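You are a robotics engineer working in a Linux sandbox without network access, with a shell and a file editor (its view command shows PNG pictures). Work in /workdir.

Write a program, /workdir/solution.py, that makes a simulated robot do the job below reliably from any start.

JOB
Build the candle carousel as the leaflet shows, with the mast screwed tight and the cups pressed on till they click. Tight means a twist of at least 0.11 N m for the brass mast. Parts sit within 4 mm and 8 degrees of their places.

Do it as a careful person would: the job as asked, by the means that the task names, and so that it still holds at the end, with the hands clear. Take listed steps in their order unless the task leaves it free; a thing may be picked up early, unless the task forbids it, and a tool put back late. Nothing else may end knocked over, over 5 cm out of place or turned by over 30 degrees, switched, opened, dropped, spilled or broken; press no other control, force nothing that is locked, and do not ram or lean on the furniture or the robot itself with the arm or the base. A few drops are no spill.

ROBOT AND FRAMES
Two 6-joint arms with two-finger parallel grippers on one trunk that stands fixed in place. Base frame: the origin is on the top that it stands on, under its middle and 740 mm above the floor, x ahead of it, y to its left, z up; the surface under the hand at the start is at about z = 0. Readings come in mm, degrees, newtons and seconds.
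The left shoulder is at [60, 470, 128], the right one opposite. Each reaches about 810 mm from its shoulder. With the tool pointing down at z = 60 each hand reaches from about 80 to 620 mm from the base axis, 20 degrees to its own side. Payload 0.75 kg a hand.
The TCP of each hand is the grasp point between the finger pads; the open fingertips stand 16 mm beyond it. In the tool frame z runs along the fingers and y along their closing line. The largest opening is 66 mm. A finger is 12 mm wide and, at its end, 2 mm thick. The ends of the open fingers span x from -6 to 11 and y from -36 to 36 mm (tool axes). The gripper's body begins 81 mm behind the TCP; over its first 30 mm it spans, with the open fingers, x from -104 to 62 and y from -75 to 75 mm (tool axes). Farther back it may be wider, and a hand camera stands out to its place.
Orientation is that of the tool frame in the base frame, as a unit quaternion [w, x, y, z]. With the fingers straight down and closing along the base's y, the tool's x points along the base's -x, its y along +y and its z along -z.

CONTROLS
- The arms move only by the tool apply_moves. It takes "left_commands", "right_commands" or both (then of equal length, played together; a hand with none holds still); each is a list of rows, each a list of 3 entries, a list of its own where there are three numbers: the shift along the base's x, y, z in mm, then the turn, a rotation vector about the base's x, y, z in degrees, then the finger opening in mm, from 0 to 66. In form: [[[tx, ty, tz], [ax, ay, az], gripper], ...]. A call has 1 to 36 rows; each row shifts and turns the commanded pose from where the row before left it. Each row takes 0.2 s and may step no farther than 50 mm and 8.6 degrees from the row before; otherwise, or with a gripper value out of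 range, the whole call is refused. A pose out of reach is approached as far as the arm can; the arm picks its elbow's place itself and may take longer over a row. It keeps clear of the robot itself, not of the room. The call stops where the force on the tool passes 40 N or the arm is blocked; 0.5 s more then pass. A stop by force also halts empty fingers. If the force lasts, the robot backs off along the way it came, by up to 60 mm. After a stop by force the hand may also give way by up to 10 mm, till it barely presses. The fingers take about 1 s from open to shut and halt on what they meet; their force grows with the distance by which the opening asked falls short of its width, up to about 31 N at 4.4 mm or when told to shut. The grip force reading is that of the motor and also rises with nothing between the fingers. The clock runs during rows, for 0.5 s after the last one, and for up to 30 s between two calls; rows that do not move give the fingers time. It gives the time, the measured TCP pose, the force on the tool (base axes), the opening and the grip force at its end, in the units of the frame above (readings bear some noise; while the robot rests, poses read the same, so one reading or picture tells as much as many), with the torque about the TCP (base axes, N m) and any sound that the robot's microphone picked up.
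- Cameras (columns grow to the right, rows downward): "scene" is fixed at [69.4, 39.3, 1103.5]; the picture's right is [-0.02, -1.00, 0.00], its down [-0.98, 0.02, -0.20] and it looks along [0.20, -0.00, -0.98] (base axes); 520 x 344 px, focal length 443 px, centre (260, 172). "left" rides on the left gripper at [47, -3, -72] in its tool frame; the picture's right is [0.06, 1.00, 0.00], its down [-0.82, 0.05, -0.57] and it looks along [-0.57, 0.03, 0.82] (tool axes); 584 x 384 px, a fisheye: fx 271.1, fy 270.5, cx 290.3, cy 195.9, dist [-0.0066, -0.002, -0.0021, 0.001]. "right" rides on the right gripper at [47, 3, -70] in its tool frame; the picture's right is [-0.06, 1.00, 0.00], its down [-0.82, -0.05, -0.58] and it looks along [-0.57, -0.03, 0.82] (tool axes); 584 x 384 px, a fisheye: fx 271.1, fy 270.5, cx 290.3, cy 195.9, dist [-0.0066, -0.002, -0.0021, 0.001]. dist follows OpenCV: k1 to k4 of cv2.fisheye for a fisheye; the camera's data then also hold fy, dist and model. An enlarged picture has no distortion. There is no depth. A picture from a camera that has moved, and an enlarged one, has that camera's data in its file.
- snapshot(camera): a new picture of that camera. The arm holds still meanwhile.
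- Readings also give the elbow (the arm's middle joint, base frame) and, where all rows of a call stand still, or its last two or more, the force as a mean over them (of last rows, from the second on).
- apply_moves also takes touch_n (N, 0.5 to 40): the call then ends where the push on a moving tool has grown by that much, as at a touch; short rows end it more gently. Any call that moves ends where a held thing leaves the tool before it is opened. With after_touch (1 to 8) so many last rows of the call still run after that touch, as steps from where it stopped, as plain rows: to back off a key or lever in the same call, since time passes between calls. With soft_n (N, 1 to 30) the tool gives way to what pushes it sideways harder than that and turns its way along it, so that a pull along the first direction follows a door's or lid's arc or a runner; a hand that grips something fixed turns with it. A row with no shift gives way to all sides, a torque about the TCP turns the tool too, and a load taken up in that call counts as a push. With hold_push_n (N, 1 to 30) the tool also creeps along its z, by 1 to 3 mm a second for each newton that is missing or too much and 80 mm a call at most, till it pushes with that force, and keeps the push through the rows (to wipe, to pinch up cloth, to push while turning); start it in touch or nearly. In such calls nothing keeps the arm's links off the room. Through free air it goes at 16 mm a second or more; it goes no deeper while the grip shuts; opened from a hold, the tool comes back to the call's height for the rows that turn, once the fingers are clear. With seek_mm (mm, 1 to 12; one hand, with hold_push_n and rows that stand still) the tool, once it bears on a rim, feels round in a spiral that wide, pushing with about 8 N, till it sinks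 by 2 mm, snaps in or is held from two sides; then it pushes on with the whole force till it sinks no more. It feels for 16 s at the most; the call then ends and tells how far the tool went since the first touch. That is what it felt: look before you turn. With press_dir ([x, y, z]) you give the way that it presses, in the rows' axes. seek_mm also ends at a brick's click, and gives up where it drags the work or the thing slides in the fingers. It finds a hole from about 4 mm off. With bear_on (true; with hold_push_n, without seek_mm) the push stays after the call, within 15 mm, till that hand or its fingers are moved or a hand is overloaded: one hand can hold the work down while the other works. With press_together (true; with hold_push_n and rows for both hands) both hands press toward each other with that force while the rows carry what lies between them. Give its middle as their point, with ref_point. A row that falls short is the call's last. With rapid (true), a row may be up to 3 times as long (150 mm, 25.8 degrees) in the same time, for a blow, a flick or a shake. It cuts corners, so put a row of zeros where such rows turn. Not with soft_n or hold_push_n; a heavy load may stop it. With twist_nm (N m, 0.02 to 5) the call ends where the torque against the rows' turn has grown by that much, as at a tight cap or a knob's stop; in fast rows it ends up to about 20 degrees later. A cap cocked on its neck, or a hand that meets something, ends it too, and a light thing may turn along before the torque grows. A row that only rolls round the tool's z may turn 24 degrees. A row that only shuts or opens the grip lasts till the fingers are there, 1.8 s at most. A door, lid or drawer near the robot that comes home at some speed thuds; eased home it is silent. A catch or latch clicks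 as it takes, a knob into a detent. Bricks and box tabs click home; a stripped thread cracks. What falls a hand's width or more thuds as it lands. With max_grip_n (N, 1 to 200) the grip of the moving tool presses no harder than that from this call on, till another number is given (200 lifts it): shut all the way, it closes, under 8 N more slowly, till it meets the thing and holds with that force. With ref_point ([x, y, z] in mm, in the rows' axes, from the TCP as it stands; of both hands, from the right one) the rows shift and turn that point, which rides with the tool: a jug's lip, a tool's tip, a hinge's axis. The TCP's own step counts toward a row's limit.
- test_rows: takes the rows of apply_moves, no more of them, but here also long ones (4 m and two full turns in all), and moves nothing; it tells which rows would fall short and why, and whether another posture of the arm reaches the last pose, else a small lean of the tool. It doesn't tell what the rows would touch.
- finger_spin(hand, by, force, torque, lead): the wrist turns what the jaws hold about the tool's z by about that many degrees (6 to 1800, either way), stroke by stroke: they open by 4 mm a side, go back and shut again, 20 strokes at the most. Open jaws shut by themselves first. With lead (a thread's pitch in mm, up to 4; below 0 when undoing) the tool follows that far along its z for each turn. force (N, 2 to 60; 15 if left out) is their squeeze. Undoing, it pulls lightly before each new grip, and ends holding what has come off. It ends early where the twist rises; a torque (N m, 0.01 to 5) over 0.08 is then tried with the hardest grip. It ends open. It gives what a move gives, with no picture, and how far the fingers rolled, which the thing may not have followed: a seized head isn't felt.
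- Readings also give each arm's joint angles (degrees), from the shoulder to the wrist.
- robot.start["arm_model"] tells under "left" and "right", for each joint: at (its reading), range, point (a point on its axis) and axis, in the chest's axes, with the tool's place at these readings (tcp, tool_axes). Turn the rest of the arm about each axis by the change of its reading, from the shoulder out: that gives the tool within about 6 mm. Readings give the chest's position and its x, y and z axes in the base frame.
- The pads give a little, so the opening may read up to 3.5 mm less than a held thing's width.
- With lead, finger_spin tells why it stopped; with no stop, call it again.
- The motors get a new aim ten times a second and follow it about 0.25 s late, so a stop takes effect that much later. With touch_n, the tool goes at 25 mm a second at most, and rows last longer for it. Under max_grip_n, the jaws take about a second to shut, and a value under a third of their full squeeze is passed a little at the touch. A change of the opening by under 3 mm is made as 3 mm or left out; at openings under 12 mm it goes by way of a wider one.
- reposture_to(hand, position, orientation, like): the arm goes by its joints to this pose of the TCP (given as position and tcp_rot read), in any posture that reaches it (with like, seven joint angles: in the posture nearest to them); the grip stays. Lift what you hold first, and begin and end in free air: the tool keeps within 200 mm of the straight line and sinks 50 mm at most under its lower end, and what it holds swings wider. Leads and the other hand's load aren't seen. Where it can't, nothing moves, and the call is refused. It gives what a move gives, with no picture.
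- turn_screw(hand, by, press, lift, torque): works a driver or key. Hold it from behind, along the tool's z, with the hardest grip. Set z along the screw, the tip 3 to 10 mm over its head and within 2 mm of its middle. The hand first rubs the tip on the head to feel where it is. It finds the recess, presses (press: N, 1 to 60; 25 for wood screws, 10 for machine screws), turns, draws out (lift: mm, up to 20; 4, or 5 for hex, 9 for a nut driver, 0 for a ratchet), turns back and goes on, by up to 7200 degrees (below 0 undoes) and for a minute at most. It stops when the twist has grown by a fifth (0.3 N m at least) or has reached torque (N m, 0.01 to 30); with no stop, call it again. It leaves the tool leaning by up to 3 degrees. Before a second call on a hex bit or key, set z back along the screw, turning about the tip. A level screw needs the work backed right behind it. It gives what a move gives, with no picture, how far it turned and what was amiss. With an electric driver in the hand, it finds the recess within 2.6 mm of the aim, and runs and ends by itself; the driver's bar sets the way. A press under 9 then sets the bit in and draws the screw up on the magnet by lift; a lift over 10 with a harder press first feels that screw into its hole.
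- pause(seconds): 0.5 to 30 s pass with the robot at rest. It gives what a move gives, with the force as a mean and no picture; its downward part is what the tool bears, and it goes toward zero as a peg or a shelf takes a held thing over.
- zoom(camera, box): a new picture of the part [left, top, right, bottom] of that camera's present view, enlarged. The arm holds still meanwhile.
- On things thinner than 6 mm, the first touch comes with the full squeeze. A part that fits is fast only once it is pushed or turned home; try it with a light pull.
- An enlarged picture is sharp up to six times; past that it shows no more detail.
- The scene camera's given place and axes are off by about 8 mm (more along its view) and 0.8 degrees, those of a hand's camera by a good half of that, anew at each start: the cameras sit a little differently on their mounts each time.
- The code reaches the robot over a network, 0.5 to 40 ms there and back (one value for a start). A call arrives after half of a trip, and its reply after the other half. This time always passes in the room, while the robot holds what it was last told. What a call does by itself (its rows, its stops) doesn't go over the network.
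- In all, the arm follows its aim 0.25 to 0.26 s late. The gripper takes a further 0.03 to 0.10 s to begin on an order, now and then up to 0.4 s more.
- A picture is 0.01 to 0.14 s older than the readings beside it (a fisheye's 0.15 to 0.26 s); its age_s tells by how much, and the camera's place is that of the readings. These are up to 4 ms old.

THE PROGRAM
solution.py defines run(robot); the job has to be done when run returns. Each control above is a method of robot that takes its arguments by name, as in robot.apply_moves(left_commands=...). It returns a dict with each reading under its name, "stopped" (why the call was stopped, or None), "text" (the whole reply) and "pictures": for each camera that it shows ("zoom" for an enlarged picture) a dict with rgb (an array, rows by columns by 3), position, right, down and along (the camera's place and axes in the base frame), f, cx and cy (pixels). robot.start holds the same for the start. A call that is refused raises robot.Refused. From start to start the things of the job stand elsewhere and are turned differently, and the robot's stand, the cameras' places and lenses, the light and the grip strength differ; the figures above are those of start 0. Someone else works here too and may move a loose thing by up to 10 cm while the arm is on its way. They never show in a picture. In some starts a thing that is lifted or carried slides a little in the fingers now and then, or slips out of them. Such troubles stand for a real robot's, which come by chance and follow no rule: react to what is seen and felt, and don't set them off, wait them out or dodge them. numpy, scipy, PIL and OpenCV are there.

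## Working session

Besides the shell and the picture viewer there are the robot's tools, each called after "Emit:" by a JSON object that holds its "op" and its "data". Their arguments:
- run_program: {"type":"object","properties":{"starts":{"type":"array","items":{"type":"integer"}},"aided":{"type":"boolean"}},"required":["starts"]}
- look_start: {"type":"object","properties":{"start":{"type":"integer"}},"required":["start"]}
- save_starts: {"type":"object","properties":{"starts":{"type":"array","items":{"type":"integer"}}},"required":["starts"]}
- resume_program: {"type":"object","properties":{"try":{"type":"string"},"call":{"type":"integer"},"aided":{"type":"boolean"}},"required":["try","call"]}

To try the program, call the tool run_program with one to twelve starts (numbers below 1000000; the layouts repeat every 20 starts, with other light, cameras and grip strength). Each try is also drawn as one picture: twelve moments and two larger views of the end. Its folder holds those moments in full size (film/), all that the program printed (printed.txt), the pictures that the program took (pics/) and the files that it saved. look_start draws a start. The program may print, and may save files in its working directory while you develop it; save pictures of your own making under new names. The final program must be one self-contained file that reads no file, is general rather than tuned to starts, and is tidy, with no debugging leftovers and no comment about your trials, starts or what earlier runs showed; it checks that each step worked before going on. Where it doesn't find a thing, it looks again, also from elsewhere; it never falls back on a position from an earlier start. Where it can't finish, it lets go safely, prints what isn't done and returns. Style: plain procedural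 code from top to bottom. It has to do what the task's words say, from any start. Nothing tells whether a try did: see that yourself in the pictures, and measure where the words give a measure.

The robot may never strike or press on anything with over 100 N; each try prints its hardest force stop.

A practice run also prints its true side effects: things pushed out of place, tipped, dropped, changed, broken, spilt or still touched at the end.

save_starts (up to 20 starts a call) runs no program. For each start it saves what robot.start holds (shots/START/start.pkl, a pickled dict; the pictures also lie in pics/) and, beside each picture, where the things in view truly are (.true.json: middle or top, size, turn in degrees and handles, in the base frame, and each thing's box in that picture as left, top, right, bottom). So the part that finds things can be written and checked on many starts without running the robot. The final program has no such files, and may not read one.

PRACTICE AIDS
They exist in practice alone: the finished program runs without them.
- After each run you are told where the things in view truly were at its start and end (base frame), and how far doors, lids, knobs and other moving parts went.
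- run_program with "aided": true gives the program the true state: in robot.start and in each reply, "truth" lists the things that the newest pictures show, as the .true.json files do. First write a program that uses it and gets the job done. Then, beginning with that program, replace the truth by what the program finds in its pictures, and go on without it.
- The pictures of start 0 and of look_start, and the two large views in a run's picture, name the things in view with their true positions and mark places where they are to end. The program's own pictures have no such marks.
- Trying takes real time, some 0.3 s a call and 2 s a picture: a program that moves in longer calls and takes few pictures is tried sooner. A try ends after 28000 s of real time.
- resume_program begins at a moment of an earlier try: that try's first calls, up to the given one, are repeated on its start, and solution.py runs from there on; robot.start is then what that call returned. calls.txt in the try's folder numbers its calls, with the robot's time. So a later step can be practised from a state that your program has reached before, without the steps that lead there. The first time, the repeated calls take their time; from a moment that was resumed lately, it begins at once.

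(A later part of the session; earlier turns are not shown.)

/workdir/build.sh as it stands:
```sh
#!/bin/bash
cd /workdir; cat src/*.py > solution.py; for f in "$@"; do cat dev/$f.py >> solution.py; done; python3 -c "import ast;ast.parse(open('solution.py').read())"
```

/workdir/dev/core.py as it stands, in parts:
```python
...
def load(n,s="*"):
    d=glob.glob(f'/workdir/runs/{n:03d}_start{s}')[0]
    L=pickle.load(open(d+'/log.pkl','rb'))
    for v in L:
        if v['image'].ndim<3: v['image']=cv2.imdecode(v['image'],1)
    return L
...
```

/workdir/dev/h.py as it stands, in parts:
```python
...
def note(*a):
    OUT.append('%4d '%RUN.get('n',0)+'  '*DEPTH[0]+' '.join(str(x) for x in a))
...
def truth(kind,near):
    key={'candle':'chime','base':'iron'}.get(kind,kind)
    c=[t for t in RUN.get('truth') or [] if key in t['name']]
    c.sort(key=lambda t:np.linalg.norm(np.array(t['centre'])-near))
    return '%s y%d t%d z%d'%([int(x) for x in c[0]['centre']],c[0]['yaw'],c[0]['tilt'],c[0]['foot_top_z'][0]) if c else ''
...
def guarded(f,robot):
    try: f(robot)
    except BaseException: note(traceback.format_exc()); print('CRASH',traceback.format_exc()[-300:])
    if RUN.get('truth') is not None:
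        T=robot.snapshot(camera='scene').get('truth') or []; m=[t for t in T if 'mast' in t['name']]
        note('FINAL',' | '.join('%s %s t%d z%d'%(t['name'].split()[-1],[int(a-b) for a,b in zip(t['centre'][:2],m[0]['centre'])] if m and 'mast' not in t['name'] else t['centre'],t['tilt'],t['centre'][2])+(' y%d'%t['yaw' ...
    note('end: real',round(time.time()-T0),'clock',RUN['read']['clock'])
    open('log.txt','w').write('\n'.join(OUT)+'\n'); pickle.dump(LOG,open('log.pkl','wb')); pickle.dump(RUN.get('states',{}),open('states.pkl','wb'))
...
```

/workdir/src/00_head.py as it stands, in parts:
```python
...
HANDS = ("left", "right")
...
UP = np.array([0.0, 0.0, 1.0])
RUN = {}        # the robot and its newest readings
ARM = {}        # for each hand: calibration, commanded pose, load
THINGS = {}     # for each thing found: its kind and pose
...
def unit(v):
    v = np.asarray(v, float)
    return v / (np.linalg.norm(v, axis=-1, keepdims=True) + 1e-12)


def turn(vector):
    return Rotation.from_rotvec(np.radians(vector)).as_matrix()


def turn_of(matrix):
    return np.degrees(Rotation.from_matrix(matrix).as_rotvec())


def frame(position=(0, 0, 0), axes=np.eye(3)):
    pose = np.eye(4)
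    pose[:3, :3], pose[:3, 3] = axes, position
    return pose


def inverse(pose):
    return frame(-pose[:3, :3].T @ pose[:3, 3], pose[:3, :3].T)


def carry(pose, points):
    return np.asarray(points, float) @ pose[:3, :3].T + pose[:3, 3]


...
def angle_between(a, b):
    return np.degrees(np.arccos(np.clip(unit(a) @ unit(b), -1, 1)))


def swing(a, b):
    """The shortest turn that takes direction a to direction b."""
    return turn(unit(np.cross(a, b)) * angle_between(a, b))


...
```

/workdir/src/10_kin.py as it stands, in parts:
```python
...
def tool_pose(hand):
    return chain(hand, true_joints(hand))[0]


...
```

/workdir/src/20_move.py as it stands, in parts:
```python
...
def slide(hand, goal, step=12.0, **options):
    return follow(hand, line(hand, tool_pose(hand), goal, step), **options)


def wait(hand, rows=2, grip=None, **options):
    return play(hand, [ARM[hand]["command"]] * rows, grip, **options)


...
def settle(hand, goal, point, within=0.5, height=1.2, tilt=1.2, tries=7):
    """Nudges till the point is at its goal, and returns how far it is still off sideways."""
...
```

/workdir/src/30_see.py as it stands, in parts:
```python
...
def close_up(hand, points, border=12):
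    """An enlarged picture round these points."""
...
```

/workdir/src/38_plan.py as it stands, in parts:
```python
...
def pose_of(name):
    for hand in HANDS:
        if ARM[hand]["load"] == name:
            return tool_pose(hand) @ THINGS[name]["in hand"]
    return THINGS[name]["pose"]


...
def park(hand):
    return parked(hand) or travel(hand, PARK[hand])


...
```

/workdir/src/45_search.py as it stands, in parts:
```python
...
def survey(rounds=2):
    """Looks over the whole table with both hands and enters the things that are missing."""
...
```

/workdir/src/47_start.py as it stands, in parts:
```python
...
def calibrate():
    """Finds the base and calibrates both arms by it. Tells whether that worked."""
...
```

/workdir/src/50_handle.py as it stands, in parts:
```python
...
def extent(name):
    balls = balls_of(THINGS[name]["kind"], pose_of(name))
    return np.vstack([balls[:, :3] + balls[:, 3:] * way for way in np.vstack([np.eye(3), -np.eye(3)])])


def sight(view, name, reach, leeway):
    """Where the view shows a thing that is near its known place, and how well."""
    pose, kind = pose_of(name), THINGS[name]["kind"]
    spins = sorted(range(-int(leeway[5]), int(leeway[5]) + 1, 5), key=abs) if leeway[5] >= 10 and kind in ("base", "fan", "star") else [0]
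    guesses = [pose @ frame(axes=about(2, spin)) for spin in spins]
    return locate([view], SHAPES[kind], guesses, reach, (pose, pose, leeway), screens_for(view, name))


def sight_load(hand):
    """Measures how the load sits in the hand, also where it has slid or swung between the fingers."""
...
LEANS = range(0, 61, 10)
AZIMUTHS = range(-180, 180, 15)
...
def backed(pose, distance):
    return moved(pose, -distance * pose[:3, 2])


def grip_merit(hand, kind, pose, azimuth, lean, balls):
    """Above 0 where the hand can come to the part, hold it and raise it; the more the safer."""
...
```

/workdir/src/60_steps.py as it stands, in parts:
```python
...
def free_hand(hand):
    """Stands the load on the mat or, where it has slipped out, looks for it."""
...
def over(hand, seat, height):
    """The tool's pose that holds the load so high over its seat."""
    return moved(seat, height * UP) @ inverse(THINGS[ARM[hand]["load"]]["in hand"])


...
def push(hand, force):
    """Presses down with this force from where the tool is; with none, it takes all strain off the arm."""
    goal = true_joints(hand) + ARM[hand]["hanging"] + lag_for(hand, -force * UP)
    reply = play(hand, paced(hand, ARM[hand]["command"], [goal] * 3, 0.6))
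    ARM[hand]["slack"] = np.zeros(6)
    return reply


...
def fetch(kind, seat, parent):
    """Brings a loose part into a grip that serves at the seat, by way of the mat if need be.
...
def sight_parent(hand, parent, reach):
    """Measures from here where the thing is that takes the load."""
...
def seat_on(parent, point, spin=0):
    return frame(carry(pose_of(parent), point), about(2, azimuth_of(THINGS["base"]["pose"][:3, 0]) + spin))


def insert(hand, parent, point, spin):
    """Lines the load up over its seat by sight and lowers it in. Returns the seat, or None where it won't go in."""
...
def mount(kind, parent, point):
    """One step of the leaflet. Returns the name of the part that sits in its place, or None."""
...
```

```bash
cd /workdir; cat src/50_handle*
```

```text
# ---------------------------------------------------------------- looking at one thing

def screens_near(point, views, but=None):
    """The known things that may hide this point from the views."""
    way = np.vstack([np.linspace(point, view["pose"][:3, 3], 8) for view in views])
    return [(SHAPES[thing["kind"]], pose_of(name)) for name, thing in THINGS.items() if name not in (but, "base")
            and np.linalg.norm(balls_of(thing["kind"], pose_of(name))[:, None, :3] - way, axis=2).min() < 90]


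def screens_for(view, name):
    return screens_near(extent(name).mean(0), [view], name)


def extent(name):
    balls = balls_of(THINGS[name]["kind"], pose_of(name))
    return np.vstack([balls[:, :3] + balls[:, 3:] * way for way in np.vstack([np.eye(3), -np.eye(3)])])


def sight(view, name, reach, leeway):
    """Where the view shows a thing that is near its known place, and how well."""
    pose, kind = pose_of(name), THINGS[name]["kind"]
    spins = sorted(range(-int(leeway[5]), int(leeway[5]) + 1, 5), key=abs) if leeway[5] >= 10 and kind in ("base", "fan", "star") else [0]
    guesses = [pose @ frame(axes=about(2, spin)) for spin in spins]
    return locate([view], SHAPES[kind], guesses, reach, (pose, pose, leeway), screens_for(view, name))


def sight_load(hand):
    """Measures how the load sits in the hand, also where it has slid or swung between the fingers."""
    name = ARM[hand]["load"]
    view, was, tool, thing = close_up(hand, extent(name)), pose_of(name), tool_pose(hand), THINGS[name]
    model, pivot = SHAPES[thing["kind"]], tool @ frame(GRIPS[thing["kind"]]["pinch"])
    pose, support = locate([view], model, [was], 6, (pivot, was, [3, 1, 3, 1, 5, 3]), screens_for(view, name))
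    if support < max(0.6, 0.85 * thing["support"]):
        view = close_up(hand, np.vstack([extent(name), extent(name) - 30 * UP]), 20)
        guesses = [moved(pivot @ frame(axes=about(1, swung)) @ inverse(pivot) @ was, -slid * UP)
                   for slid in range(0, 36, 5) for swung in (0, -8, 8, -18, 18)]
        wide = locate([view], model, guesses, 8, (pivot, was, [15, 1, 15, 1, 20, 5]), screens_for(view, name))
        if wide[1] > support + 0.05:
            pose, support = wide
    if support > 0.45:
        thing.update({"in hand": inverse(tool) @ pose, "support": support})
    return support


def inspect(name, reach, leeway, looks=3):
    """Goes to look at a thing from the sides that show most of it. Returns its pose and the support."""
    kind, pose = THINGS[name]["kind"], pose_of(name)
    options = []
    for hand in [hand for hand in HANDS if ARM[hand]["load"]] or HANDS:
        for tool in viewpoints(hand, extent(name).mean(0), (15, 35, 50), [{"base": 290, "mast": 240}.get(kind, 200)]):
            view = dict(ARM[hand]["lens"], pose=tool @ ARM[hand]["mount"], screens=[])
            shown = outline(view, SHAPES[kind], pose, screens_for(view, name), 2.0)[2].sum()
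            options.append((shown * (1 + 0.3 * (not parked(hand))) + 0.1 * ease(hand, solve(hand, tool)), hand, tool))
    best = pose, 0.0
    while options and looks and best[1] < 0.6:
        _, hand, tool = max(options, key=lambda option: option[0])
        options = [option for option in options if angle_between(option[2][:3, 1], tool[:3, 1]) > 45]
        if look_from(hand, tool):
            best = max(best, sight(close_up(hand, extent(name), 12 + reach), name, reach, leeway), key=lambda fit: fit[1])
            looks -= 1
    return best


# ---------------------------------------------------------------- choosing a grip

# height of the grip on the part, that point in the tool frame, the opening beforehand, the width, the lean preferred
GRIPS = {"mast": {"height": 96, "pinch": (0, 0, 12), "open": 44, "width": 18.9, "force": 200, "lean": 0, "symmetry": 15},
         "cup": {"height": 21, "pinch": (2.5, 0, 12), "open": 40, "width": 19.0, "force": 200, "lean": 30, "symmetry": 15},
         "candle": {"height": 56, "pinch": (2, 0, 9), "open": 34, "width": 12.8, "force": 20, "lean": 25, "symmetry": 15},
         "fan": {"height": 28, "pinch": (2, 0, 12), "open": 40, "width": 18.0, "force": 200, "lean": 20, "symmetry": 45},
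         "star": {"height": 35, "pinch": (2, 0, 10), "open": 32, "width": 9.7, "force": 20, "lean": 20, "symmetry": 180}}
LEANS = range(0, 61, 10)
AZIMUTHS = range(-180, 180, 15)


def grip_pose(kind, pose, azimuth, lean):
    """The tool's pose on a part; azimuth and lean count in the part's own frame."""
    axes = tool_axes(azimuth, lean)
    return pose @ frame(GRIPS[kind]["height"] * UP - axes @ GRIPS[kind]["pinch"], axes)


def backed(pose, distance):
    return moved(pose, -distance * pose[:3, 2])


def grip_merit(hand, kind, pose, azimuth, lean, balls):
    """Above 0 where the hand can come to the part, hold it and raise it; the more the safer."""
    grip = grip_pose(kind, pose, azimuth, lean)
    joints = [solve(hand, at) for at in (grip, backed(grip, 45), moved(grip, 40 * pose[:3, 2]))]
    merit = min(ease(hand, q) for q in joints)
    if merit > 0:
        merit = min(merit, *(room(hand, q, balls, GRIPS[kind]["open"], floor_level() - 8) - 3 for q in joints))
    return merit


def floor_level():
    return THINGS["base"]["pose"][2, 3]


def merits(name, pose, without):
    """The merit of every grip on the part at this pose, by hand, lean and azimuth."""
    kind, balls = THINGS[name]["kind"], obstacles([name, *without])
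    return np.array([[[grip_merit(hand, kind, pose, azimuth, lean, balls) if kind != "star" or abs(azimuth) == 90 else -99.0
                       for azimuth in AZIMUTHS] for lean in LEANS] for hand in HANDS])


def best_move(kind, taking, putting, symmetry):
    """The best grip that serves at both ends: its worth, hand, lean, azimuth, and the spin of the part on the way."""
    options = []
    for spin in range(-180, 180, symmetry):
        there = np.roll(putting, -spin // AZIMUTHS.step, axis=2)
        worth = np.minimum(np.minimum(taking, there), 14) + 0.05 * (np.minimum(taking, 25) + np.minimum(there, 25))
        worth -= 0.05 * np.abs(np.array(LEANS) - GRIPS[kind]["lean"])[:, None] + abs(spin) / 150
        hand, lean, azimuth = np.unravel_index(worth.argmax(), worth.shape)
        options.append((worth.max(), HANDS[hand], LEANS[lean], AZIMUTHS[azimuth], spin))
    return max(options)


def free_spots(name):
    """Places on the bare mat round the base where the part could stand."""
    kind, base, balls = THINGS[name]["kind"], THINGS["base"]["pose"], obstacles([name])
    spots = []
    for reach, azimuth in itertools.product((125, 185), range(0, 360, 30)):
        spot = frame(carry(base, reach * heading(azimuth)))
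        body = balls_of(kind, spot)
        gap = (np.linalg.norm(body[:, None, :3] - balls[:, :3], axis=2) - body[:, 3:] - balls[:, 3]).min()
        under = np.linalg.norm(GRID - spot[:2, 3], axis=2) < 28
        if gap > 18 and under.any() and np.percentile(RUN["mat"][under], 3) > 0.55:
            spots.append(spot)
    return spots
```

```bash
cd /workdir; cat src/60_steps*; cat dev/h.py; cat dev/sum.py
```

```text
# ---------------------------------------------------------------- taking, carrying, letting go

def holds(hand):
    name = ARM[hand]["load"]
    return bool(name) and -4 < opening(hand) - GRIPS[THINGS[name]["kind"]]["width"] < 2.5


def find_again(name):
    """Looks for a part that isn't where it was: first close by, then all over the table."""
    pose, support = inspect(name, 25, [20, 20, 8, 12, 12, 30], 2)
    if support > 0.6:
        THINGS[name].update(pose=pose, built=False)
    else:
        del THINGS[name]
        survey()


def free_hand(hand):
    """Stands the load on the mat or, where it has slipped out, looks for it."""
    name = ARM[hand]["load"]
    if holds(hand):
        kind, held = THINGS[name]["kind"], THINGS[name]["in hand"]
        balls = obstacles([name])
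        spots = [spot @ frame(axes=about(2, spin)) for spot in free_spots(name) for spin in AZIMUTHS]
        worth = [min(ease(hand, q), room(hand, q, balls, GRIPS[kind]["open"], floor_level() - 8))
                 for q in (solve(hand, spot @ inverse(held)) for spot in spots)]
        if spots and max(worth) > 0:
            set_down(hand, spots[np.argmax(worth)])
    if ARM[hand]["load"] and not holds(hand):
        THINGS[name]["pose"], ARM[hand]["load"] = frame([*pose_of(name)[:2, 3], floor_level()]), None
        wait(hand, 3, GRIPS[THINGS[name]["kind"]]["open"])
        slide(hand, backed(tool_pose(hand), 40))
        find_again(name)
    return not ARM[hand]["load"]


def pick(hand, name, lean, azimuth):
    """Takes the part and lifts it clear. Tells whether the hand holds it."""
    thing = THINGS[name]
    grip, tilt = GRIPS[thing["kind"]], 8 if thing["kind"] in ("cup", "fan") else 3

    def goal():
        return grip_pose(thing["kind"], thing["pose"], azimuth, lean)

    ARM[hand]["grip"] = grip["open"]
    if not go(hand, backed(goal(), 50)):
        return False
    for attempt in range(4):
        wait(hand, 1)
        pose, support = sight(close_up(hand, extent(name), 12 if attempt else 24), name, 6 if attempt else 18, [10, 10, 4, tilt, tilt, 6])
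        if support < 0.42:
            slide(hand, backed(goal(), 50))
            find_again(name)
            return False
        thing["pose"] = pose
        miss = tool_pose(hand)[:3, :3].T @ miss_of(tool_pose(hand), goal(), grip["pinch"])[:3]
        if np.all(np.abs(miss) < np.array([1.4, 1.2, 1.4]) + 0.5 * attempt):
            break
        if not attempt:
            if grip_merit(hand, thing["kind"], pose, azimuth, lean, obstacles([name, *bearers(name)])) < -2:
                return False
            slide(hand, backed(goal(), 25))
            slide(hand, backed(goal(), 8), speed=0.6)
        slide(hand, goal(), speed=0.5)
        settle(hand, goal(), grip["pinch"], 0.8, 1.0, 1.5, 5)
    thing["in hand"], thing["support"], ARM[hand]["load"] = inverse(tool_pose(hand)) @ thing["pose"], 0.0, name
    wait(hand, 1, 0, max_grip_n=grip["force"])
    wait(hand, 2)
    if holds(hand):
        sight_load(hand)
        slide(hand, moved(tool_pose(hand), 45 * unit(UP + thing["pose"][:3, 2] * [1, 1, np.sign(thing["pose"][2, 2])])), speed=0.4)
    if holds(hand):
        sight_load(hand)
    return holds(hand)


def bearers(name):
    """The things that the part stands in or on."""
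    foot = pose_of(name)[:3, 3]
    return [other for other, thing in THINGS.items() if thing["built"] and other != name and thing["kind"] == ONTO[THINGS[name]["kind"]]
            and np.linalg.norm((pose_of(other)[:3, 3] - foot)[:2]) < (70 if other == "base" else 12)]


def over(hand, seat, height):
    """The tool's pose that holds the load so high over its seat."""
    return moved(seat, height * UP) @ inverse(THINGS[ARM[hand]["load"]]["in hand"])


def above(hand, seat):
    return pose_of(ARM[hand]["load"])[2, 3] - seat[2, 3]


def hover(hand, seat, height):
    """Comes to rest with the load's foot over the seat, and notes how the arm hangs when nothing touches it."""
    arm = ARM[hand]
    slide(hand, over(hand, seat, height), speed=0.3)
    settle(hand, over(hand, seat, height), THINGS[arm["load"]]["in hand"][:3, 3])
    note_hanging(hand)


def push(hand, force):
    """Presses down with this force from where the tool is; with none, it takes all strain off the arm."""
    goal = true_joints(hand) + ARM[hand]["hanging"] + lag_for(hand, -force * UP)
    reply = play(hand, paced(hand, ARM[hand]["command"], [goal] * 3, 0.6))
    ARM[hand]["slack"] = np.zeros(6)
    return reply


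def let_go(hand):
    arm = ARM[hand]
    thing = THINGS[arm["load"]]
    push(hand, 0)
    thing["pose"], arm["load"] = pose_of(arm["load"]), None
    wait(hand, 3, GRIPS[thing["kind"]]["open"])
    slide(hand, backed(tool_pose(hand), 50), speed=0.5)


def set_down(hand, spot):
    """Stands the load on the mat."""
    name = ARM[hand]["load"]
    if go(hand, over(hand, spot, 40)) and holds(hand):
        sight_load(hand)
        hover(hand, spot, 5)
    else:
        return
    if holds(hand):
        slide(hand, over(hand, spot, -2), step=3, speed=0.15)
        push(hand, 4)
        let_go(hand)
        THINGS[name]["pose"] = spot


def fetch(kind, seat, parent):
    """Brings a loose part into a grip that serves at the seat, by way of the mat if need be.

    Returns the hand and the spin that the part gets at the seat, or None.
    """
    for _ in range(8):
        names = [name for name in named(kind) if not THINGS[name]["built"]]
        if not names:
            return None
        putting = merits(names[0], seat, [parent])
        if kind == "mast":
            putting[:, 1:] = -99
        taking = {name: merits(name, pose_of(name), bearers(name)) for name in names}
        plan, name = max((best_move(kind, taking[name], putting, GRIPS[kind]["symmetry"]), name) for name in names)
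        spot = None
        if plan[0] < 4 and kind != "star":
            best = plan[0] + 2
            for place in free_spots(name):
                there = merits(name, place, [])
                onward = best_move(kind, there, putting, AZIMUTHS.step)[0]
                first, part = max((best_move(kind, taking[part], there, AZIMUTHS.step), part) for part in names)
                if min(first[0], onward) + 0.1 * onward > best:
                    best, plan, name, spot = min(first[0], onward) + 0.1 * onward, first, part, place
        worth, hand, lean, azimuth, spin = plan
        if worth < -4:
            return None
        if pick(hand, name, lean, azimuth):
            if spot is None:
                return hand, spin
            set_down(hand, spot @ frame(axes=about(2, spin)))
        if not free_hand(hand):
            return None
    return None


# ---------------------------------------------------------------- putting together

ONTO = {"mast": "base", "cup": "base", "candle": "cup", "fan": "mast", "star": "fan"}
# how high over its seat a part first touches, and below which height it is surely in
FITS = {"mast": (9.6, 6.5), "cup": (7.5, 3.5), "candle": (18.0, 13.5), "fan": (22.0, 17.5), "star": (14.0, 10.0)}


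def shift_carousel(change):
    for thing in THINGS.values():
        if thing["built"]:
            thing["pose"] = change @ thing["pose"]


def sight_parent(hand, parent, reach):
    """Measures from here where the thing is that takes the load."""
    was = pose_of(parent)
    points = carry(was, [(0, 0, 155), (0, 0, 85)]) if parent == "mast" else extent(parent)
    tilt, spin = {"base": (0.2, 3), "fan": (2, 10)}.get(parent, (0.3, 0.1))
    pose, support = sight(close_up(hand, points), parent, reach, [reach, reach, 1.5, tilt, tilt, spin])
    if support > 0.55:
        shift_carousel(frame(pose[:3, 3], about(2, azimuth_of(pose[:3, 0]))) @ inverse(frame(was[:3, 3], about(2, azimuth_of(was[:3, 0]))))
                       if parent == "base" else frame(pose[:3, 3] - was[:3, 3]))
        if parent == "fan":
            THINGS[parent]["pose"] = pose
    return support > 0.55


def seat_on(parent, point, spin=0):
    return frame(carry(pose_of(parent), point), about(2, azimuth_of(THINGS["base"]["pose"][:3, 0]) + spin))


def insert(hand, parent, point, spin):
    """Lines the load up over its seat by sight and lowers it in. Returns the seat, or None where it won't go in."""
    thing = THINGS[ARM[hand]["load"]]
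    touch, inside = FITS[thing["kind"]]
    if not go(hand, over(hand, seat_on(parent, point, spin), touch + 28)):
        return None
    for attempt in range(9):
        wait(hand, 1)
        if not holds(hand):
            return None
        sight_load(hand)
        sight_parent(hand, parent if attempt or parent != "mast" else "base", 4 if attempt else 12)
        seat = seat_on(parent, point, spin)
        if attempt:
            aim = moved(seat, (2.5 if parent == "mast" else 0.9) * (attempt > 2) * heading(140 * attempt))
            hover(hand, aim, touch + 2)
            deeper = over(hand, aim, inside - 3.5)
            slide(hand, deeper, step=3, speed=0.15)
            for _ in range(2):
                if above(hand, seat) > inside:
                    nudge(hand, deeper, thing["in hand"][:3, 3])
            if above(hand, seat) <= inside and holds(hand):
                sight_load(hand)
                if above(hand, seat) <= inside + 1:
                    return seat
            if not holds(hand):
                return None
            push(hand, 0)
        slide(hand, over(hand, seat, touch + 10), speed=0.4)
    return None


def roll(hand, to, step, **options):
    start = ARM[hand]["command"]
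    count = max(1, int(np.ceil(abs(to - start[5]) / step)))
    return play(hand, list(np.linspace(start, [*start[:5], to], count + 1)[1:]), **options)


def twist_felt(hand):
    return -np.dot(RUN["read"][hand + "_wrist_torque"], read_pose(hand)[:3, 2])


def regrip_mast(hand):
    """Opens, rolls the wrist back and takes hold of the mast again, on its axis."""
    arm, mast = ARM[hand], THINGS["mast"]
    push(hand, 0)
    mast["pose"], arm["load"] = frame(pose_of("mast")[:3, 3]), None
    wait(hand, 2, 34)
    if not arm["anchored"]:
        anchor(hand)
    roll(hand, -150, 20)
    pose, support = sight(close_up(hand, extent("mast")), "mast", 5, [3, 3, 3, 0.5, 0.5, 1])
    if support > 0.4:
        mast["pose"] = frame(pose[:3, 3], mast["pose"][:3, :3])
    goal = grip_pose("mast", mast["pose"], azimuth_of(tool_pose(hand)[:3, 1]) - 90, 0)
    settle(hand, goal, GRIPS["mast"]["pinch"], 0.5, 3.0, 0.6, 5)
    note_hanging(hand)
    mast["in hand"], arm["load"] = inverse(tool_pose(hand)) @ mast["pose"], "mast"
    wait(hand, 1, 0, max_grip_n=15)
    wait(hand, 1)


def screw_tight(hand):
    """Turns the mast down stroke by stroke and tightens it. Tells whether the twist was reached."""
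    arm = ARM[hand]
    for _ in range(10):
        push(hand, 10)
        if roll(hand, 150, 12, twist_nm=0.07)["stopped"] and holds(hand):
            if arm["command"][5] > 115:
                regrip_mast(hand)
            wait(hand, 2, 0, max_grip_n=200)
            push(hand, 10)
            twists = [0.0]
            while len(twists) < 13 and min(twists[-2:]) < 0.18:
                roll(hand, arm["command"][5] + 3, 1.5)
                twists.append(twist_felt(hand))
            if max(np.convolve(twists, np.ones(3) / 3, "same")) > 0.135 or min(twists[-2:]) >= 0.18:
                return True
        if not holds(hand):
            return False
        regrip_mast(hand)
    return False


def press_home(hand, seat):
    """Presses the cup on, harder and harder, till it clicks."""
    for force in (8, 14, 19, 24, 29, 34):
        reply = push(hand, force)
        if "snap" in reply["text"] or "click" in reply["text"]:
            return True
        if reply["stopped"] or above(hand, seat) > FITS["cup"][1] + 1:
            break
    return False


def mount(kind, parent, point):
    """One step of the leaflet. Returns the name of the part that sits in its place, or None."""
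    for _ in range(6):
        fetched = fetch(kind, seat_on(parent, point), parent)
        if not fetched:
            return None
        hand, spin = fetched
        name = ARM[hand]["load"]
        seat = insert(hand, parent, point, spin)
        if seat is not None:
            if kind == "mast":
                fast = screw_tight(hand)
            elif kind == "cup":
                fast = press_home(hand, seat)
            else:
                slide(hand, over(hand, seat, -0.5), step=3, speed=0.15)
                fast = not push(hand, 3)["stopped"]
            if holds(hand):
                let_go(hand)
                if fast and sits(hand, name, parent, point, spin):
                    return name
        if not free_hand(hand):
            return None
    return None


def sits(hand, name, parent, point, spin):
    """Checks by sight that the part is in its place."""
    wait(hand, 1)
    if name == "mast":
        pose, support = inspect("base", 25, [20, 20, 0.5, 0.1, 0.1, 40])
        if support > 0.6:
            THINGS["base"]["pose"] = frame(pose[:3, 3], about(2, azimuth_of(pose[:3, 0])))
    else:
        sight_parent(hand, parent, 5)
    seat = THINGS[name]["pose"] = seat_on(parent, point, spin)
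    leeway = [3, 3, 4, 4, 4, 10]
    pose, support = sight(close_up(hand, extent(name)), name, 6, leeway)
    if support < 0.45 or not in_place(pose, seat):
        pose, support = inspect(name, 10, leeway)
    if support < 0.45:
        find_again(name)
    elif in_place(pose, seat):
        THINGS[name].update(pose=pose if name == "fan" else seat, built=True)
    else:
        THINGS[name]["pose"] = pose
    return name in THINGS and THINGS[name]["built"]


def in_place(pose, seat):
    return np.linalg.norm(pose[:3, 3] - seat[:3, 3]) < 3.5 and angle_between(pose[:3, 2], UP) < 7.5


def hardest_first(kind, seats):
    """The seats in the order of how little room each leaves the hands once the others are taken."""
    def room_at(seat):
        name = named(kind)[0]
        others = [balls_of(kind, seat_on(*other)) for other in seats if other is not seat]
        balls = np.vstack([obstacles([name, seat[0]]), *others])
        hands = [hand for hand in HANDS if any(np.linalg.norm(pose_of(part)[:3, 3] - SHOULDER[hand]) < 600 for part in named(kind))]
        return max(grip_merit(hand, kind, seat_on(*seat), azimuth, lean, balls)
                   for hand in hands or HANDS for lean in LEANS for azimuth in AZIMUTHS)
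    return sorted(seats, key=room_at)


def build():
    """Goes through the leaflet's steps and returns what is left undone."""
    if not calibrate():
        return "the base was not found"
    missing = [name for name in survey() if name not in HOLDER.values()]
    if missing:
        return "not found: " + ", ".join(missing)
    if not mount("mast", "base", 14.4 * UP):
        return "the mast is not screwed on; no cups, candles, fan wheel or star"
    for parent, point in hardest_first("cup", [("base", peg + 14.2 * UP) for peg in PEGS]):
        if not mount("cup", parent, point):
            return "not all cups are pressed on; no candles, fan wheel or star"
    for parent, point in hardest_first("candle", [(cup, 11 * UP) for cup in named("cup")]):
        if not mount("candle", parent, point):
            return "not all candles are in their cups; no fan wheel or star"
    if not mount("fan", "mast", 128 * UP):
        return "the fan wheel is not on the mast; no star"
    if not mount("star", "fan", 26 * UP):
        return "the star is not on the fan wheel"
    return None


def run(robot):
    RUN.update(robot=robot, read=robot.start, floor=175.0)
    undone = build()
    for hand in HANDS:
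        park(hand)
    print("Not done: " + undone if undone else "The carousel is built.")


# ---- dev harness
import pickle,time,functools,traceback,os
np.set_printoptions(suppress=True,precision=1,linewidth=200)
LOG=[]; T0=time.time(); OUT=[]; DEPTH=[0]
def note(*a):
    OUT.append('%4d '%RUN.get('n',0)+'  '*DEPTH[0]+' '.join(str(x) for x in a))
_view_of=view_of
def view_of(hand,picture):
    v=_view_of(hand,picture)
    LOG.append(dict(v,image=cv2.imencode('.png',picture['rgb'])[1],tag=RUN.get('tag',''),mount=ARM[hand]['mount'],truth=RUN.get('truth'),n=RUN.get('n',0),things={k:dict(t) for k,t in THINGS.items()},load=ARM[hand]['load'],tool=tool_pose(hand)))
    return v
_call=call
def call(name,**a):
    r=_call(name,**a); RUN['n']=RUN.get('n',0)+1
    if 'truth' in r: RUN['truth']=r['truth']
    extra=[l for l in r['text'].split('\n') if l and not l.startswith(('left_','right_','clock','chest','right joints','left joints','taken','head pan','stops so far','hardest press')) and 'has an f' not in l]
    if extra: note('!!',name,extra)
    return r
def truth(kind,near):
    key={'candle':'chime','base':'iron'}.get(kind,kind)
    c=[t for t in RUN.get('truth') or [] if key in t['name']]
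    c.sort(key=lambda t:np.linalg.norm(np.array(t['centre'])-near))
    return '%s y%d t%d z%d'%([int(x) for x in c[0]['centre']],c[0]['yaw'],c[0]['tilt'],c[0]['foot_top_z'][0]) if c else ''
def state():
    RUN.setdefault('states',{})[RUN['n']]=pickle.dumps((ARM if 0 else {h:{k:(x if k!='lens' else dict(x,image=np.zeros((384,584,0)))) for k,x in ARM[h].items()} for h in HANDS},THINGS,{k:RUN[k] for k in ('floor','mat') if k in RUN}))
def restore(robot,folder,n):
    a,t,r=pickle.loads(pickle.load(open('/workdir/runs/%s/states.pkl'%folder,'rb'))[n]); ARM.update(a); THINGS.update(t); RUN.update(r,robot=robot,read=robot.start,truth=robot.start.get('truth'),n=n)
def short(x):
    if isinstance(x,np.ndarray): return str(twist_of(x)) if x.shape==(4,4) else str(x)
    if isinstance(x,float): return '%.2f'%x
    if isinstance(x,(tuple,list)): return '('+' '.join(short(y) for y in x[:12])+')'
    if isinstance(x,dict): return '.'
    return str(x)
def traced(name,enter=False,more=None,save=False):
    f=globals()[name]
    def g(*a,**k):
        if save: state()
        if enter: note('>',name,short(a)); DEPTH[0]+=1; tag=RUN.get('tag'); RUN['tag']=name
        pre=more(None,None,*a) if more else None
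        try: r=f(*a,**k)
        finally:
            if enter: DEPTH[0]-=1; RUN['tag']=tag
        text=more((r,),pre,*a) if more else short(r)
        if text is not None: note('<' if enter else ' ',name,text)
        return r
    globals()[name]=g
_locate=locate
def locate(views,model,*a,**k):
    r=_locate(views,model,*a,**k)
    kind=[n for n,m in SHAPES.items() if m[0] is model[0]]
    for e in LOG[-3:]:
        if kind and any(e['joints'] is v['joints'] for v in views): e.setdefault('fits',[]).append((kind[0],r[0],r[1]))
    return r
def m_sight(r,pre,view,name,*a):
    if r is None: return pose_of(name)
    p,s=r[0]; return '#%d %s %.2f d%s tilt %.1f at %s  %s'%(len(LOG)-1,name,s,p[:3,3]-pre[:3,3],angle_between(p[:3,2],UP),p[:3,3],truth(THINGS[name]['kind'],p[:3,3]+[0,0,25]))
def m_load(r,pre,h):
    n=ARM[h]['load']
    if r is None: return pose_of(n)
    p=pose_of(n); return '#%d %.2f d%s turn %.1f tilt %.1f open %.1f  %s'%(len(LOG)-1,r[0],p[:3,3]-pre[:3,3],angle_between(p[:3,2],pre[:3,2]),angle_between(p[:3,2],UP),opening(h),truth(THINGS[n]['kind'],p[:3,3]+[0,0,25]))
def rel(h):
    if not ARM[h]['load'] or 'seat' not in RUN: return ''
    p=pose_of(ARM[h]['load']); return 'at %s tilt %s'%(p[:3,3]-RUN['seat'][:3,3],np.degrees(p[:2,2]))
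def m_above(r,pre,h,seat):
    RUN['seat']=seat
    if r is not None and RUN.get('last above')!=RUN['n']: RUN['last above']=RUN['n']; return rel(h)
def m_hover(r,pre,h,seat,z):
    RUN['seat']=seat
    return RUN['n'] if r is None else '%s calls %d'%(rel(h),RUN['n']-pre)
for n in ('calibrate','survey','mount','fetch','set_down','screw_tight','press_home','sits','find_again','inspect','free_hand','pick','insert','let_go'):
    traced(n,True,save=n in('mount','insert','find_again','sits','screw_tight'))
traced('sight',more=m_sight); traced('sight_load',more=m_load); traced('above',more=m_above); traced('hover',more=m_hover)
traced('push',more=lambda r,pre,h,F: r and 'F%d %s %s'%(F,rel(h),RUN['read'][h+'_force']))
traced('roll',more=lambda r,pre,h,*a: r and 'j5 %.0f twist %.3f open %.1f tcp %s %s %s'%(ARM[h]['command'][5],twist_felt(h),opening(h),tool_pose(h)[:3,3],truth('base',0),truth('mast',0)))
traced('travel',more=lambda r,pre,h,goal,*a: r and (None if r[0] else 'FAILED %s %s'%(h,short(goal))))
traced('search',more=lambda r,pre,v,kind: r and '%s %s %s'%(kind,short(r[0]),truth(kind,r[0][0][:3,3]) if r[0][0] is not None else ''))
traced('sight_base',more=lambda r,pre,h,rough: r and '%s %s'%(h,short(r[0][1:])))
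traced('find_mount'); traced('adjust')
def guarded(f,robot):
    try: f(robot)
    except BaseException: note(traceback.format_exc()); print('CRASH',traceback.format_exc()[-300:])
    if RUN.get('truth') is not None:
        T=robot.snapshot(camera='scene').get('truth') or []; m=[t for t in T if 'mast' in t['name']]
        note('FINAL',' | '.join('%s %s t%d z%d'%(t['name'].split()[-1],[int(a-b) for a,b in zip(t['centre'][:2],m[0]['centre'])] if m and 'mast' not in t['name'] else t['centre'],t['tilt'],t['centre'][2])+(' y%d'%t['yaw'] if 'base' in t['name'] or 'star' in t['name'] else '') for t in T if 'leaf' not in t['name'] and 'board' not in t['name']))
    note('end: real',round(time.time()-T0),'clock',RUN['read']['clock'])
    open('log.txt','w').write('\n'.join(OUT)+'\n'); pickle.dump(LOG,open('log.pkl','wb')); pickle.dump(RUN.get('states',{}),open('states.pkl','wb'))
_run=run
def run(robot):
    RUN['truth']=robot.start.get('truth'); guarded(_run,robot)
import sys,glob,re
run=int(sys.argv[1]); only=sys.argv[2:]
for d in sorted(glob.glob('/workdir/runs/%03d_start*'%run),key=lambda d:int(d.split('start')[1])):
    if only and d.split('start')[1] not in only: continue
    try: L=[re.sub(r'\s+',' ',l).strip() for l in open(d+'/log.txt')]
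    except Exception: print(d,'no log'); continue
    print('==',d.split('/')[-1],open(d+'/printed.txt').read().strip()[-90:],L[-1])
    hov=0; picks=[]
    for l in L:
        if '> insert' in l: hov=0; what=l
        if ' hover ' in l: hov+=1
        if '< insert' in l and (hov>1 or 'None' in l): print('  ',what[:40],'hovers',hov,'None' in l and 'FAILED' or '')
        m=re.search(r'sight_load #\d+ (\S+) d\[(.*?)\] turn (\S+)',l)
        if m and (float(m[1])<0.55 or max(abs(float(x)) for x in m[2].split())>4.5 or float(m[3])>7): print('  ',l[:130])
        m=re.search(r' sight #\d+ .*? (\d\.\d\d) d\[(.*?)\]',l)
        if m and (float(m[1])<0.55 or max(abs(float(x)) for x in m[2].split())>8): print('  ',l[:130])
        if ('!!' in l and 'heard: snap' not in l and 'torque grew' not in l) or any(k in l for k in ('FAILED','> find_again','> set_down','sits False','pick False','tight False','home False','Traceback','Error','fetch None')): print('  ',l.replace('; the commanded pose is now the measured one','')[:150])
        if 'FINAL' in l:
            parts=l.split('FINAL ')[-1].split(' | '); out=[]
            for p in parts:
                m=re.match(r'(\w+) \[(.*?)\] t(\d+) z(\d+)',p)
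                if not m: continue
                z={'candle':72,'wheel':171,'star':207,'mast':98,'cup':38,'base':21}.get(m[1])
                if z is None: continue
                if m[1] in('star','wheel','base') or abs(int(m[4])-z)>1 or int(m[3])>3: out.append(p)
            print('   FINAL',len(parts),' | '.join(out))
```

```bash
cd /workdir; for s in 0 1 6 8 9 10 11 13 14; do echo "== $s"; awk '/> mount \(fan/,0' runs/030_start$s/log.txt | grep -E "sight #.* fan|> mount|< sits" | cut -c1-150 | head -12; done; ls shots/0/pics; python3 -c "
import json;print([t for t in json.load(open('shots/0/pics/000_scene.true.json'))][:3])" 2>&1 | cut -c1-900
```

```text
== 0
 470 > mount (fan mast [  0.   0. 128.])
 474         sight #123 fan 0.81 d[-0.5  0.2  1.8] tilt 0.2 at [421.8 259.5   9.8]  [425, 256, 29] y-99 t0 z9
 479         sight #124 fan 0.86 d[-0.2  0.4 -0.1] tilt 0.2 at [421.6 260.    9.7]  [425, 256, 29] y-99 t0 z9
 509       sight #133 fan 0.84 d[-0.4  0.1 -0.6] tilt 0.1 at [353.8 -38.1 151. ]  [355, -41, 171] y179 t0 z151
 509   < sits True
 509 > mount (star fan [ 0.  0. 26.])
 527       sight #139 fan 0.80 d[ 1.2 -1.   0.4] tilt 0.2 at [355.  -39.1 151.4]  [355, -41, 171] y179 t0 z151
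 531       sight #141 fan 0.78 d[-0.3  0.3  0. ] tilt 0.1 at [354.8 -38.8 151.4]  [355, -41, 171] y179 t0 z151
 544       sight #143 fan 0.77 d[-0.1 -1.5  0.1] tilt 4.5 at [354.6 -40.2 151.5]  [356, -40, 171] y179 t5 z144
 548   < sits False
 573       sight #152 fan 0.78 d[ 1.1  1.1 -0.2] tilt 0.1 at [355.7 -39.2 151.3]  [356, -41, 171] y179 t0 z151
 577       sight #154 fan 0.76 d[-0.  -0.1 -0.1] tilt 0.1 at [355.7 -39.3 151.3]  [356, -41, 171] y179 t0 z151
== 1
 444 > mount (fan mast [  0.   0. 128.])
 448         sight #117 fan 0.86 d[-1.1  0.2  3.3] tilt 0.3 at [386.8 124.2   8.7]  [387, 122, 29] y-92 t0 z9
 458         sight #118 fan 0.85 d[-0.  -0.   0.2] tilt 0.5 at [386.7 124.2   8.9]  [387, 122, 29] y-92 t0 z9
 500       sight #129 fan 0.86 d[-0.   0.4 -0.1] tilt 0.1 at [355.3 -38.3 151. ]  [354, -40, 171] y-134 t0 z151
 500   < sits True
 500 > mount (star fan [ 0.  0. 26.])
 519       sight #135 fan 0.77 d[-1.3 -0.8 -0.3] tilt 0.2 at [354.  -39.1 150.7]  [354, -40, 171] y-134 t0 z151
 523       sight #137 fan 0.75 d[-0.3 -0.4  0. ] tilt 0.2 at [353.7 -39.5 150.8]  [354, -40, 171] y-134 t0 z151
 537       sight #139 fan 0.76 d[0.4 0.3 0.1] tilt 0.1 at [354.1 -39.1 150.9]  [354, -41, 171] y-134 t0 z151
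 538   < sits True
== 6
 418 > mount (fan mast [  0.   0. 128.])
 422         sight #111 fan 0.83 d[-1.2 -0.8  2.2] tilt 0.2 at [408.1 293.1   8.8]  [410, 292, 29] y-76 t0 z9
 431         sight #112 fan 0.82 d[ 0.  -0.  -0.2] tilt 0.2 at [408.1 293.1   8.6]  [410, 292, 29] y-76 t0 z9
 459       sight #121 fan 0.84 d[ 0.6 -0.  -0. ] tilt 0.4 at [353.1  11.2 151.5]  [355, 10, 171] y-90 t0 z151
 459   < sits True
 459 > mount (star fan [ 0.  0. 26.])
 482       sight #128 fan 0.81 d[ 0.1  0.  -0.3] tilt 0.1 at [353.2  11.3 151.2]  [355, 10, 171] y-90 t0 z151
 486       sight #130 fan 0.81 d[0.1 0.1 0.1] tilt 0.2 at [353.3  11.3 151.3]  [355, 10, 171] y-90 t0 z151
 500       sight #132 fan 0.80 d[-0.7 -0.8  0. ] tilt 4.8 at [352.6  10.5 151.3]  [355, 11, 171] y-88 t5 z146
 504   < sits False
 522       sight #140 fan 0.83 d[ 0.4  0.5 -0.2] tilt 3.4 at [352.9  11.  151. ]  [355, 11, 171] y-88 t3 z147
 526       sight #142 fan 0.83 d[-0.1 -0.3  0. ] tilt 3.3 at [352.8  10.7 151.1]  [355, 11, 171] y-88 t3 z147
== 8
 413 > mount (fan mast [  0.   0. 128.])
 417         sight #111 fan 0.86 d[ 0.4  4.7 -6.5] tilt 6.2 at [175.  307.7   4.7]  [173, 312, 23] y78 t6 z-5
 422         sight #112 fan 0.86 d[ 0.3 -0.1  0.2] tilt 6.3 at [175.3 307.6   5. ]  [173, 312, 23] y78 t6 z-5
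 446       sight #121 fan 0.84 d[-0.4  0.9 -1.3] tilt 0.9 at [353.3  55.2 152.8]  [354, 61, 171] y47 t1 z150
 446   < sits True
 446 > mount (star fan [ 0.  0. 26.])
 468       sight #128 fan 0.83 d[ 0.  -0.4  0.8] tilt 1.2 at [353.3  54.8 153.6]  [354, 61, 171] y47 t1 z150
 472       sight #130 fan 0.83 d[ 0.1 -0.  -0.1] tilt 1.3 at [353.4  54.8 153.5]  [354, 61, 171] y47 t1 z150
 482       sight #132 fan 0.83 d[-0.  -0.9  0.3] tilt 5.0 at [353.4  53.9 153.8]  [355, 61, 171] y47 t5 z143
 486   < sits False
 509       sight #141 fan 0.83 d[ 0.4 -0.  -0.2] tilt 4.4 at [353.7  53.9 153.6]  [355, 61, 171] y47 t5 z145
 513       sight #143 fan 0.82 d[-0.2 -0.3  0.4] tilt 4.3 at [353.6  53.5 153.9]  [355, 61, 171] y47 t5 z145
== 9
 433 > mount (fan mast [  0.   0. 128.])
 437         sight #112 fan 0.84 d[-0.8 -0.3  0.9] tilt 0.2 at [355.3 298.2  10.2]  [357, 294, 29] y-20 t0 z9
 443         sight #113 fan 0.83 d[-0.  -0.3 -0. ] tilt 0.2 at [355.3 297.9  10.2]  [357, 294, 29] y-20 t0 z9
 470       sight #122 fan 0.82 d[ 0.1  0.2 -0.3] tilt 0.9 at [306.7  14.9 152.6]  [305, 11, 171] y-45 t1 z150
 470   < sits True
 470 > mount (star fan [ 0.  0. 26.])
 498       sight #130 fan 0.81 d[0.4 0.1 0. ] tilt 0.6 at [307.1  15.  152.6]  [305, 11, 171] y-45 t1 z150
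 502       sight #132 fan 0.81 d[ 0.1 -0.3 -0.1] tilt 0.7 at [307.2  14.6 152.5]  [305, 11, 171] y-45 t1 z150
 516       sight #134 fan 0.81 d[-0.   0.4  0.2] tilt 0.4 at [307.1  15.1 152.7]  [305, 11, 171] y-45 t0 z151
 517   < sits True
== 10
 451 > mount (fan mast [  0.   0. 128.])
 455         sight #117 fan 0.79 d[0.3 0.8 2.3] tilt 0.1 at [460.6 363.8  10.6]  [460, 363, 29] y94 t0 z9
 465         sight #118 fan 0.79 d[ 0.2 -0.1 -0.1] tilt 0.1 at [460.7 363.7  10.4]  [460, 363, 29] y94 t0 z9
 489       sight #127 fan 0.78 d[-0.5  0.1 -0.5] tilt 0.1 at [354.   61.9 151.6]  [353, 62, 171] y92 t0 z151
 489   < sits True
 489 > mount (star fan [ 0.  0. 26.])
 510       sight #134 fan 0.78 d[-0.1 -0.4  0.2] tilt 0.3 at [353.9  61.5 151.8]  [353, 62, 171] y92 t0 z151
 514       sight #136 fan 0.78 d[ 0.1 -0.3  0.2] tilt 0.4 at [354.   61.2 152. ]  [353, 62, 171] y92 t0 z151
 525       sight #138 fan 0.75 d[ 0.9 -0.3  0.3] tilt 4.6 at [354.9  60.9 152.3]  [353, 62, 171] y91 t5 z144
 529   < sits False
 552       sight #147 fan 0.78 d[ 0.2 -0.5 -0.4] tilt 5.3 at [355.1  60.4 151.9]  [353, 62, 171] y89 t5 z143
 556       sight #149 fan 0.81 d[ 0.2 -0.4  0.1] tilt 5.3 at [355.3  60.  152. ]  [353, 62, 171] y89 t5 z143
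== 11
 433 > mount (fan mast [  0.   0. 128.])
 438         sight #111 fan 0.85 d[-0.8  0.7  0.3] tilt 11.2 at [182.1 144.3   9.1]  [180, 143, 28] y-173 t11 z-4
 445         sight #112 fan 0.86 d[-0.4 -0.2  0. ] tilt 11.0 at [181.7 144.1   9.1]  [180, 143, 28] y-173 t11 z-4
 475       sight #121 fan 0.83 d[-0.2  0.2 -0.7] tilt 0.1 at [352.   13.8 151. ]  [353, 12, 171] y-179 t0 z151
 475   < sits True
 475 > mount (star fan [ 0.  0. 26.])
 498       sight #128 fan 0.80 d[ 0.4 -0.2  0.1] tilt 0.2 at [352.3  13.6 151.1]  [353, 12, 171] y-179 t0 z151
 502       sight #130 fan 0.79 d[0.1 0.  0.3] tilt 0.2 at [352.5  13.7 151.4]  [353, 12, 171] y-179 t0 z151
 514       sight #132 fan 0.76 d[ 0.3 -1.   0.2] tilt 4.7 at [352.8  12.7 151.6]  [353, 13, 171] y-178 t5 z145
 518   < sits False
 537       sight #140 fan 0.82 d[ 0.2 -0.2 -0.5] tilt 5.2 at [353.   12.5 151.1]  [353, 13, 171] y-178 t5 z145
 541       sight #142 fan 0.82 d[-0.1  0.1 -0.2] tilt 5.1 at [352.9  12.6 150.9]  [353, 13, 171] y-178 t5 z145
== 13
 488 > mount (fan mast [  0.   0. 128.])
 492         sight #127 fan 0.76 d[0.9 0.1 2.8] tilt 0.5 at [310.4 322.    9.9]  [305, 324, 29] y2 t0 z9
 498         sight #128 fan 0.76 d[-0.1 -0.4 -0. ] tilt 0.4 at [310.3 321.6   9.9]  [305, 324, 29] y2 t0 z9
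 522       sight #137 fan 0.75 d[ 0.2  0.1 -0. ] tilt 0.4 at [308.    7.1 151.3]  [305, 11, 171] y0 t0 z151
 522   < sits True
 522 > mount (star fan [ 0.  0. 26.])
 545       sight #144 fan 0.75 d[-0.1  0.2 -0.4] tilt 0.2 at [307.9   7.3 150.9]  [305, 11, 171] y0 t0 z151
 549       sight #146 fan 0.77 d[-0.  -0.1  0.2] tilt 0.2 at [307.9   7.2 151.1]  [305, 11, 171] y0 t0 z151
 562       sight #148 fan 0.79 d[-0.1  0.2  0.1] tilt 0.2 at [307.8   7.3 151.2]  [305, 11, 171] y0 t0 z151
 563   < sits True
== 14
 444 > mount (fan mast [  0.   0. 128.])
 448         sight #117 fan 0.85 d[-1.8  1.2  1.5] tilt 0.2 at [457.1 364.7   8.6]  [458, 361, 29] y-165 t0 z9
 454         sight #118 fan 0.84 d[ 0.1 -0.2  0.1] tilt 0.3 at [457.2 364.5   8.7]  [458, 361, 29] y-165 t0 z9
 484       sight #127 fan 0.85 d[-0.3 -0.3 -0.1] tilt 0.6 at [358.2  62.2 151.6]  [355, 60, 171] y178 t0 z151
 484   < sits True
 484 > mount (star fan [ 0.  0. 26.])
 505       sight #133 fan 0.82 d[ 0.2 -0.6 -0.2] tilt 0.3 at [358.4  61.6 151.4]  [355, 60, 171] y178 t0 z151
 509       sight #135 fan 0.83 d[0.1 0.  0.1] tilt 0.2 at [358.6  61.6 151.5]  [355, 60, 171] y178 t0 z151
 522       sight #137 fan 0.81 d[-0.   1.9  0. ] tilt 5.1 at [358.5  63.5 151.6]  [355, 60, 171] y179 t5 z145
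 523   < sits True
000_left.json
000_left.png
000_left.true.json
000_right.json
000_right.png
000_right.true.json
000_scene.json
000_scene.png
000_scene.true.json
['time_s', 'things']
```

```bash
cd /workdir; python3 - <<'E'
import re
def sub(f,a,b,n=1):
    s=open(f).read(); assert s.count(a)>=1,(f,a); open(f,'w').write(s.replace(a,b) if n==0 else s.replace(a,b,n))
sub('src/50_handle.py','"width": 9.7, "force": 20,','"width": 9.7, "force": 200,')
sub('src/50_handle.py','''    return np.array([[[grip_merit(hand, kind, pose, azimuth, lean, balls) if kind != "star" or abs(azimuth) == 90 else -99.0
                       for azimuth in AZIMUTHS] for lean in LEANS] for hand in HANDS])''',
'''    azimuths = {"star": (-90, 90), "fan": [a for a in AZIMUTHS if a % 45]}.get(kind, AZIMUTHS)
    return np.array([[[grip_merit(hand, kind, pose, azimuth, lean, balls) if azimuth in azimuths else -99.0
                       for azimuth in AZIMUTHS] for lean in LEANS] for hand in HANDS])''')
sub('src/60_steps.py','sight_parent(hand, parent if attempt or parent != "mast" else "base", 4 if attempt else 12)','sight_parent(hand, parent, 4 if attempt else 12)')
sub('src/60_steps.py','"fan": (2, 10)}','"fan": (4, 10)}')
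sub('src/60_steps.py','if support < 0.42:\n            slide','if support < 0.5:\n            slide')
E
cat > dev/e7.py <<'E'

def tv(p): return np.degrees(p[:2,2])
def look2(hand,what):
    wait(hand,1); sight_load(hand); sight_parent(hand,'fan',4)
    fan,st=pose_of('fan'),pose_of('star'); T=tool_pose(hand)
    u=unit(T[:3,1]*[1,1,0]); M=np.array([u[:2],[-u[1],u[0]]]); RUN['M']=M
    ax=RUN['axis']
    note('EXP',what,'fan',M@tv(fan),'star',M@tv(st),'pin14-axis',M@(carry(st,14*UP)-ax)[:2],'pin-fan',M@(st[:3,3]-carry(fan,26*UP))[:2],'dz %.1f'%(st[2,3]-carry(fan,26*UP)[2]),'fan11-axis',M@(carry(fan,11*UP)-ax)[:2],truth('wheel',0)[-9:],truth('star',0)[-9:])
    return fan,st
def balance(hand,height,press,rounds):
    held=THINGS['star']
    for k in range(rounds+1):
        if press: push(hand,press)
        fan,st=look2(hand,'b%d'%k)
        if k==rounds or (angle_between(fan[:3,2],UP)<0.9 and angle_between(st[:3,2],UP)<1.5 and st[2,3]-carry(fan,26*UP)[2]<height+1.5): return
        mouth=carry(st,10*UP)
        goal=frame(mouth-20*fan[:3,2]*[1,1,0],swing(st[:3,2],UP)@st[:3,:3])
        goal[2,3]=carry(fan,26*UP)[2]+10+height
        goal=goal@frame(-10*UP)@inverse(held['in hand'])
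        if press: push(hand,0)
        settle(hand,goal,carry(held['in hand'],10*UP),0.25,0.8,0.6,3)
def exp(robot):
    RUN.update(robot=robot, read=robot.start, floor=175.0)
    calibrate(); survey()
    mount('mast','base',14.4*UP); mount('fan','mast',128*UP)
    for trial in range(9):
        variant=[(1.0,0,5),(-0.3,3,5),(4.0,0,5)][trial%3]
        note('EXP trial',trial,variant)
        f=fetch('star',seat_on('fan',26*UP),'fan')
        if not f: note('EXP nofetch'); break
        hand,spin=f
        seat=insert(hand,'fan',26*UP,spin)
        if seat is None: note('EXP noinsert'); free_hand(hand); continue
        RUN['axis']=carry(pose_of('fan'),11*UP)
        look2(hand,'in')
        slide(hand,over(hand,seat,variant[0]),step=3,speed=0.15)
        balance(hand,*variant)
        arm=ARM[hand]; th=THINGS['star']
        if variant[1]: push(hand,0); look2(hand,'free')
        th['pose'],arm['load']=pose_of('star'),None
        wait(hand,3,32); wait(hand,5); sight_parent(hand,'fan',4); a=RUN['M']@tv(pose_of('fan'))
        slide(hand,backed(tool_pose(hand),50),speed=0.5); wait(hand,5); sight_parent(hand,'fan',4); fan=pose_of('fan')
        th['pose']=frame(carry(fan,26*UP),turn(2*turn_of(swing(UP,fan[:3,2])))@seat[:3,:3])
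        p,s=sight(close_up(hand,extent('star')),'star',6,[2,2,2,4,4,15])
        if s>0.5: th['pose']=p
        note('EXP result',variant,'opened',a,'fan',RUN['M']@tv(fan),'star',RUN['M']@tv(p),'%.2f'%s,truth('wheel',0)[-9:],truth('star',0)[-9:],'GOOD' if angle_between(fan[:3,2],UP)<2.5 else 'BAD')
    park('left'); park('right')
def run(robot):
    RUN['truth']=robot.start.get('truth'); guarded(exp,robot)
E
./build.sh h e7
```

```text
(no output)
```

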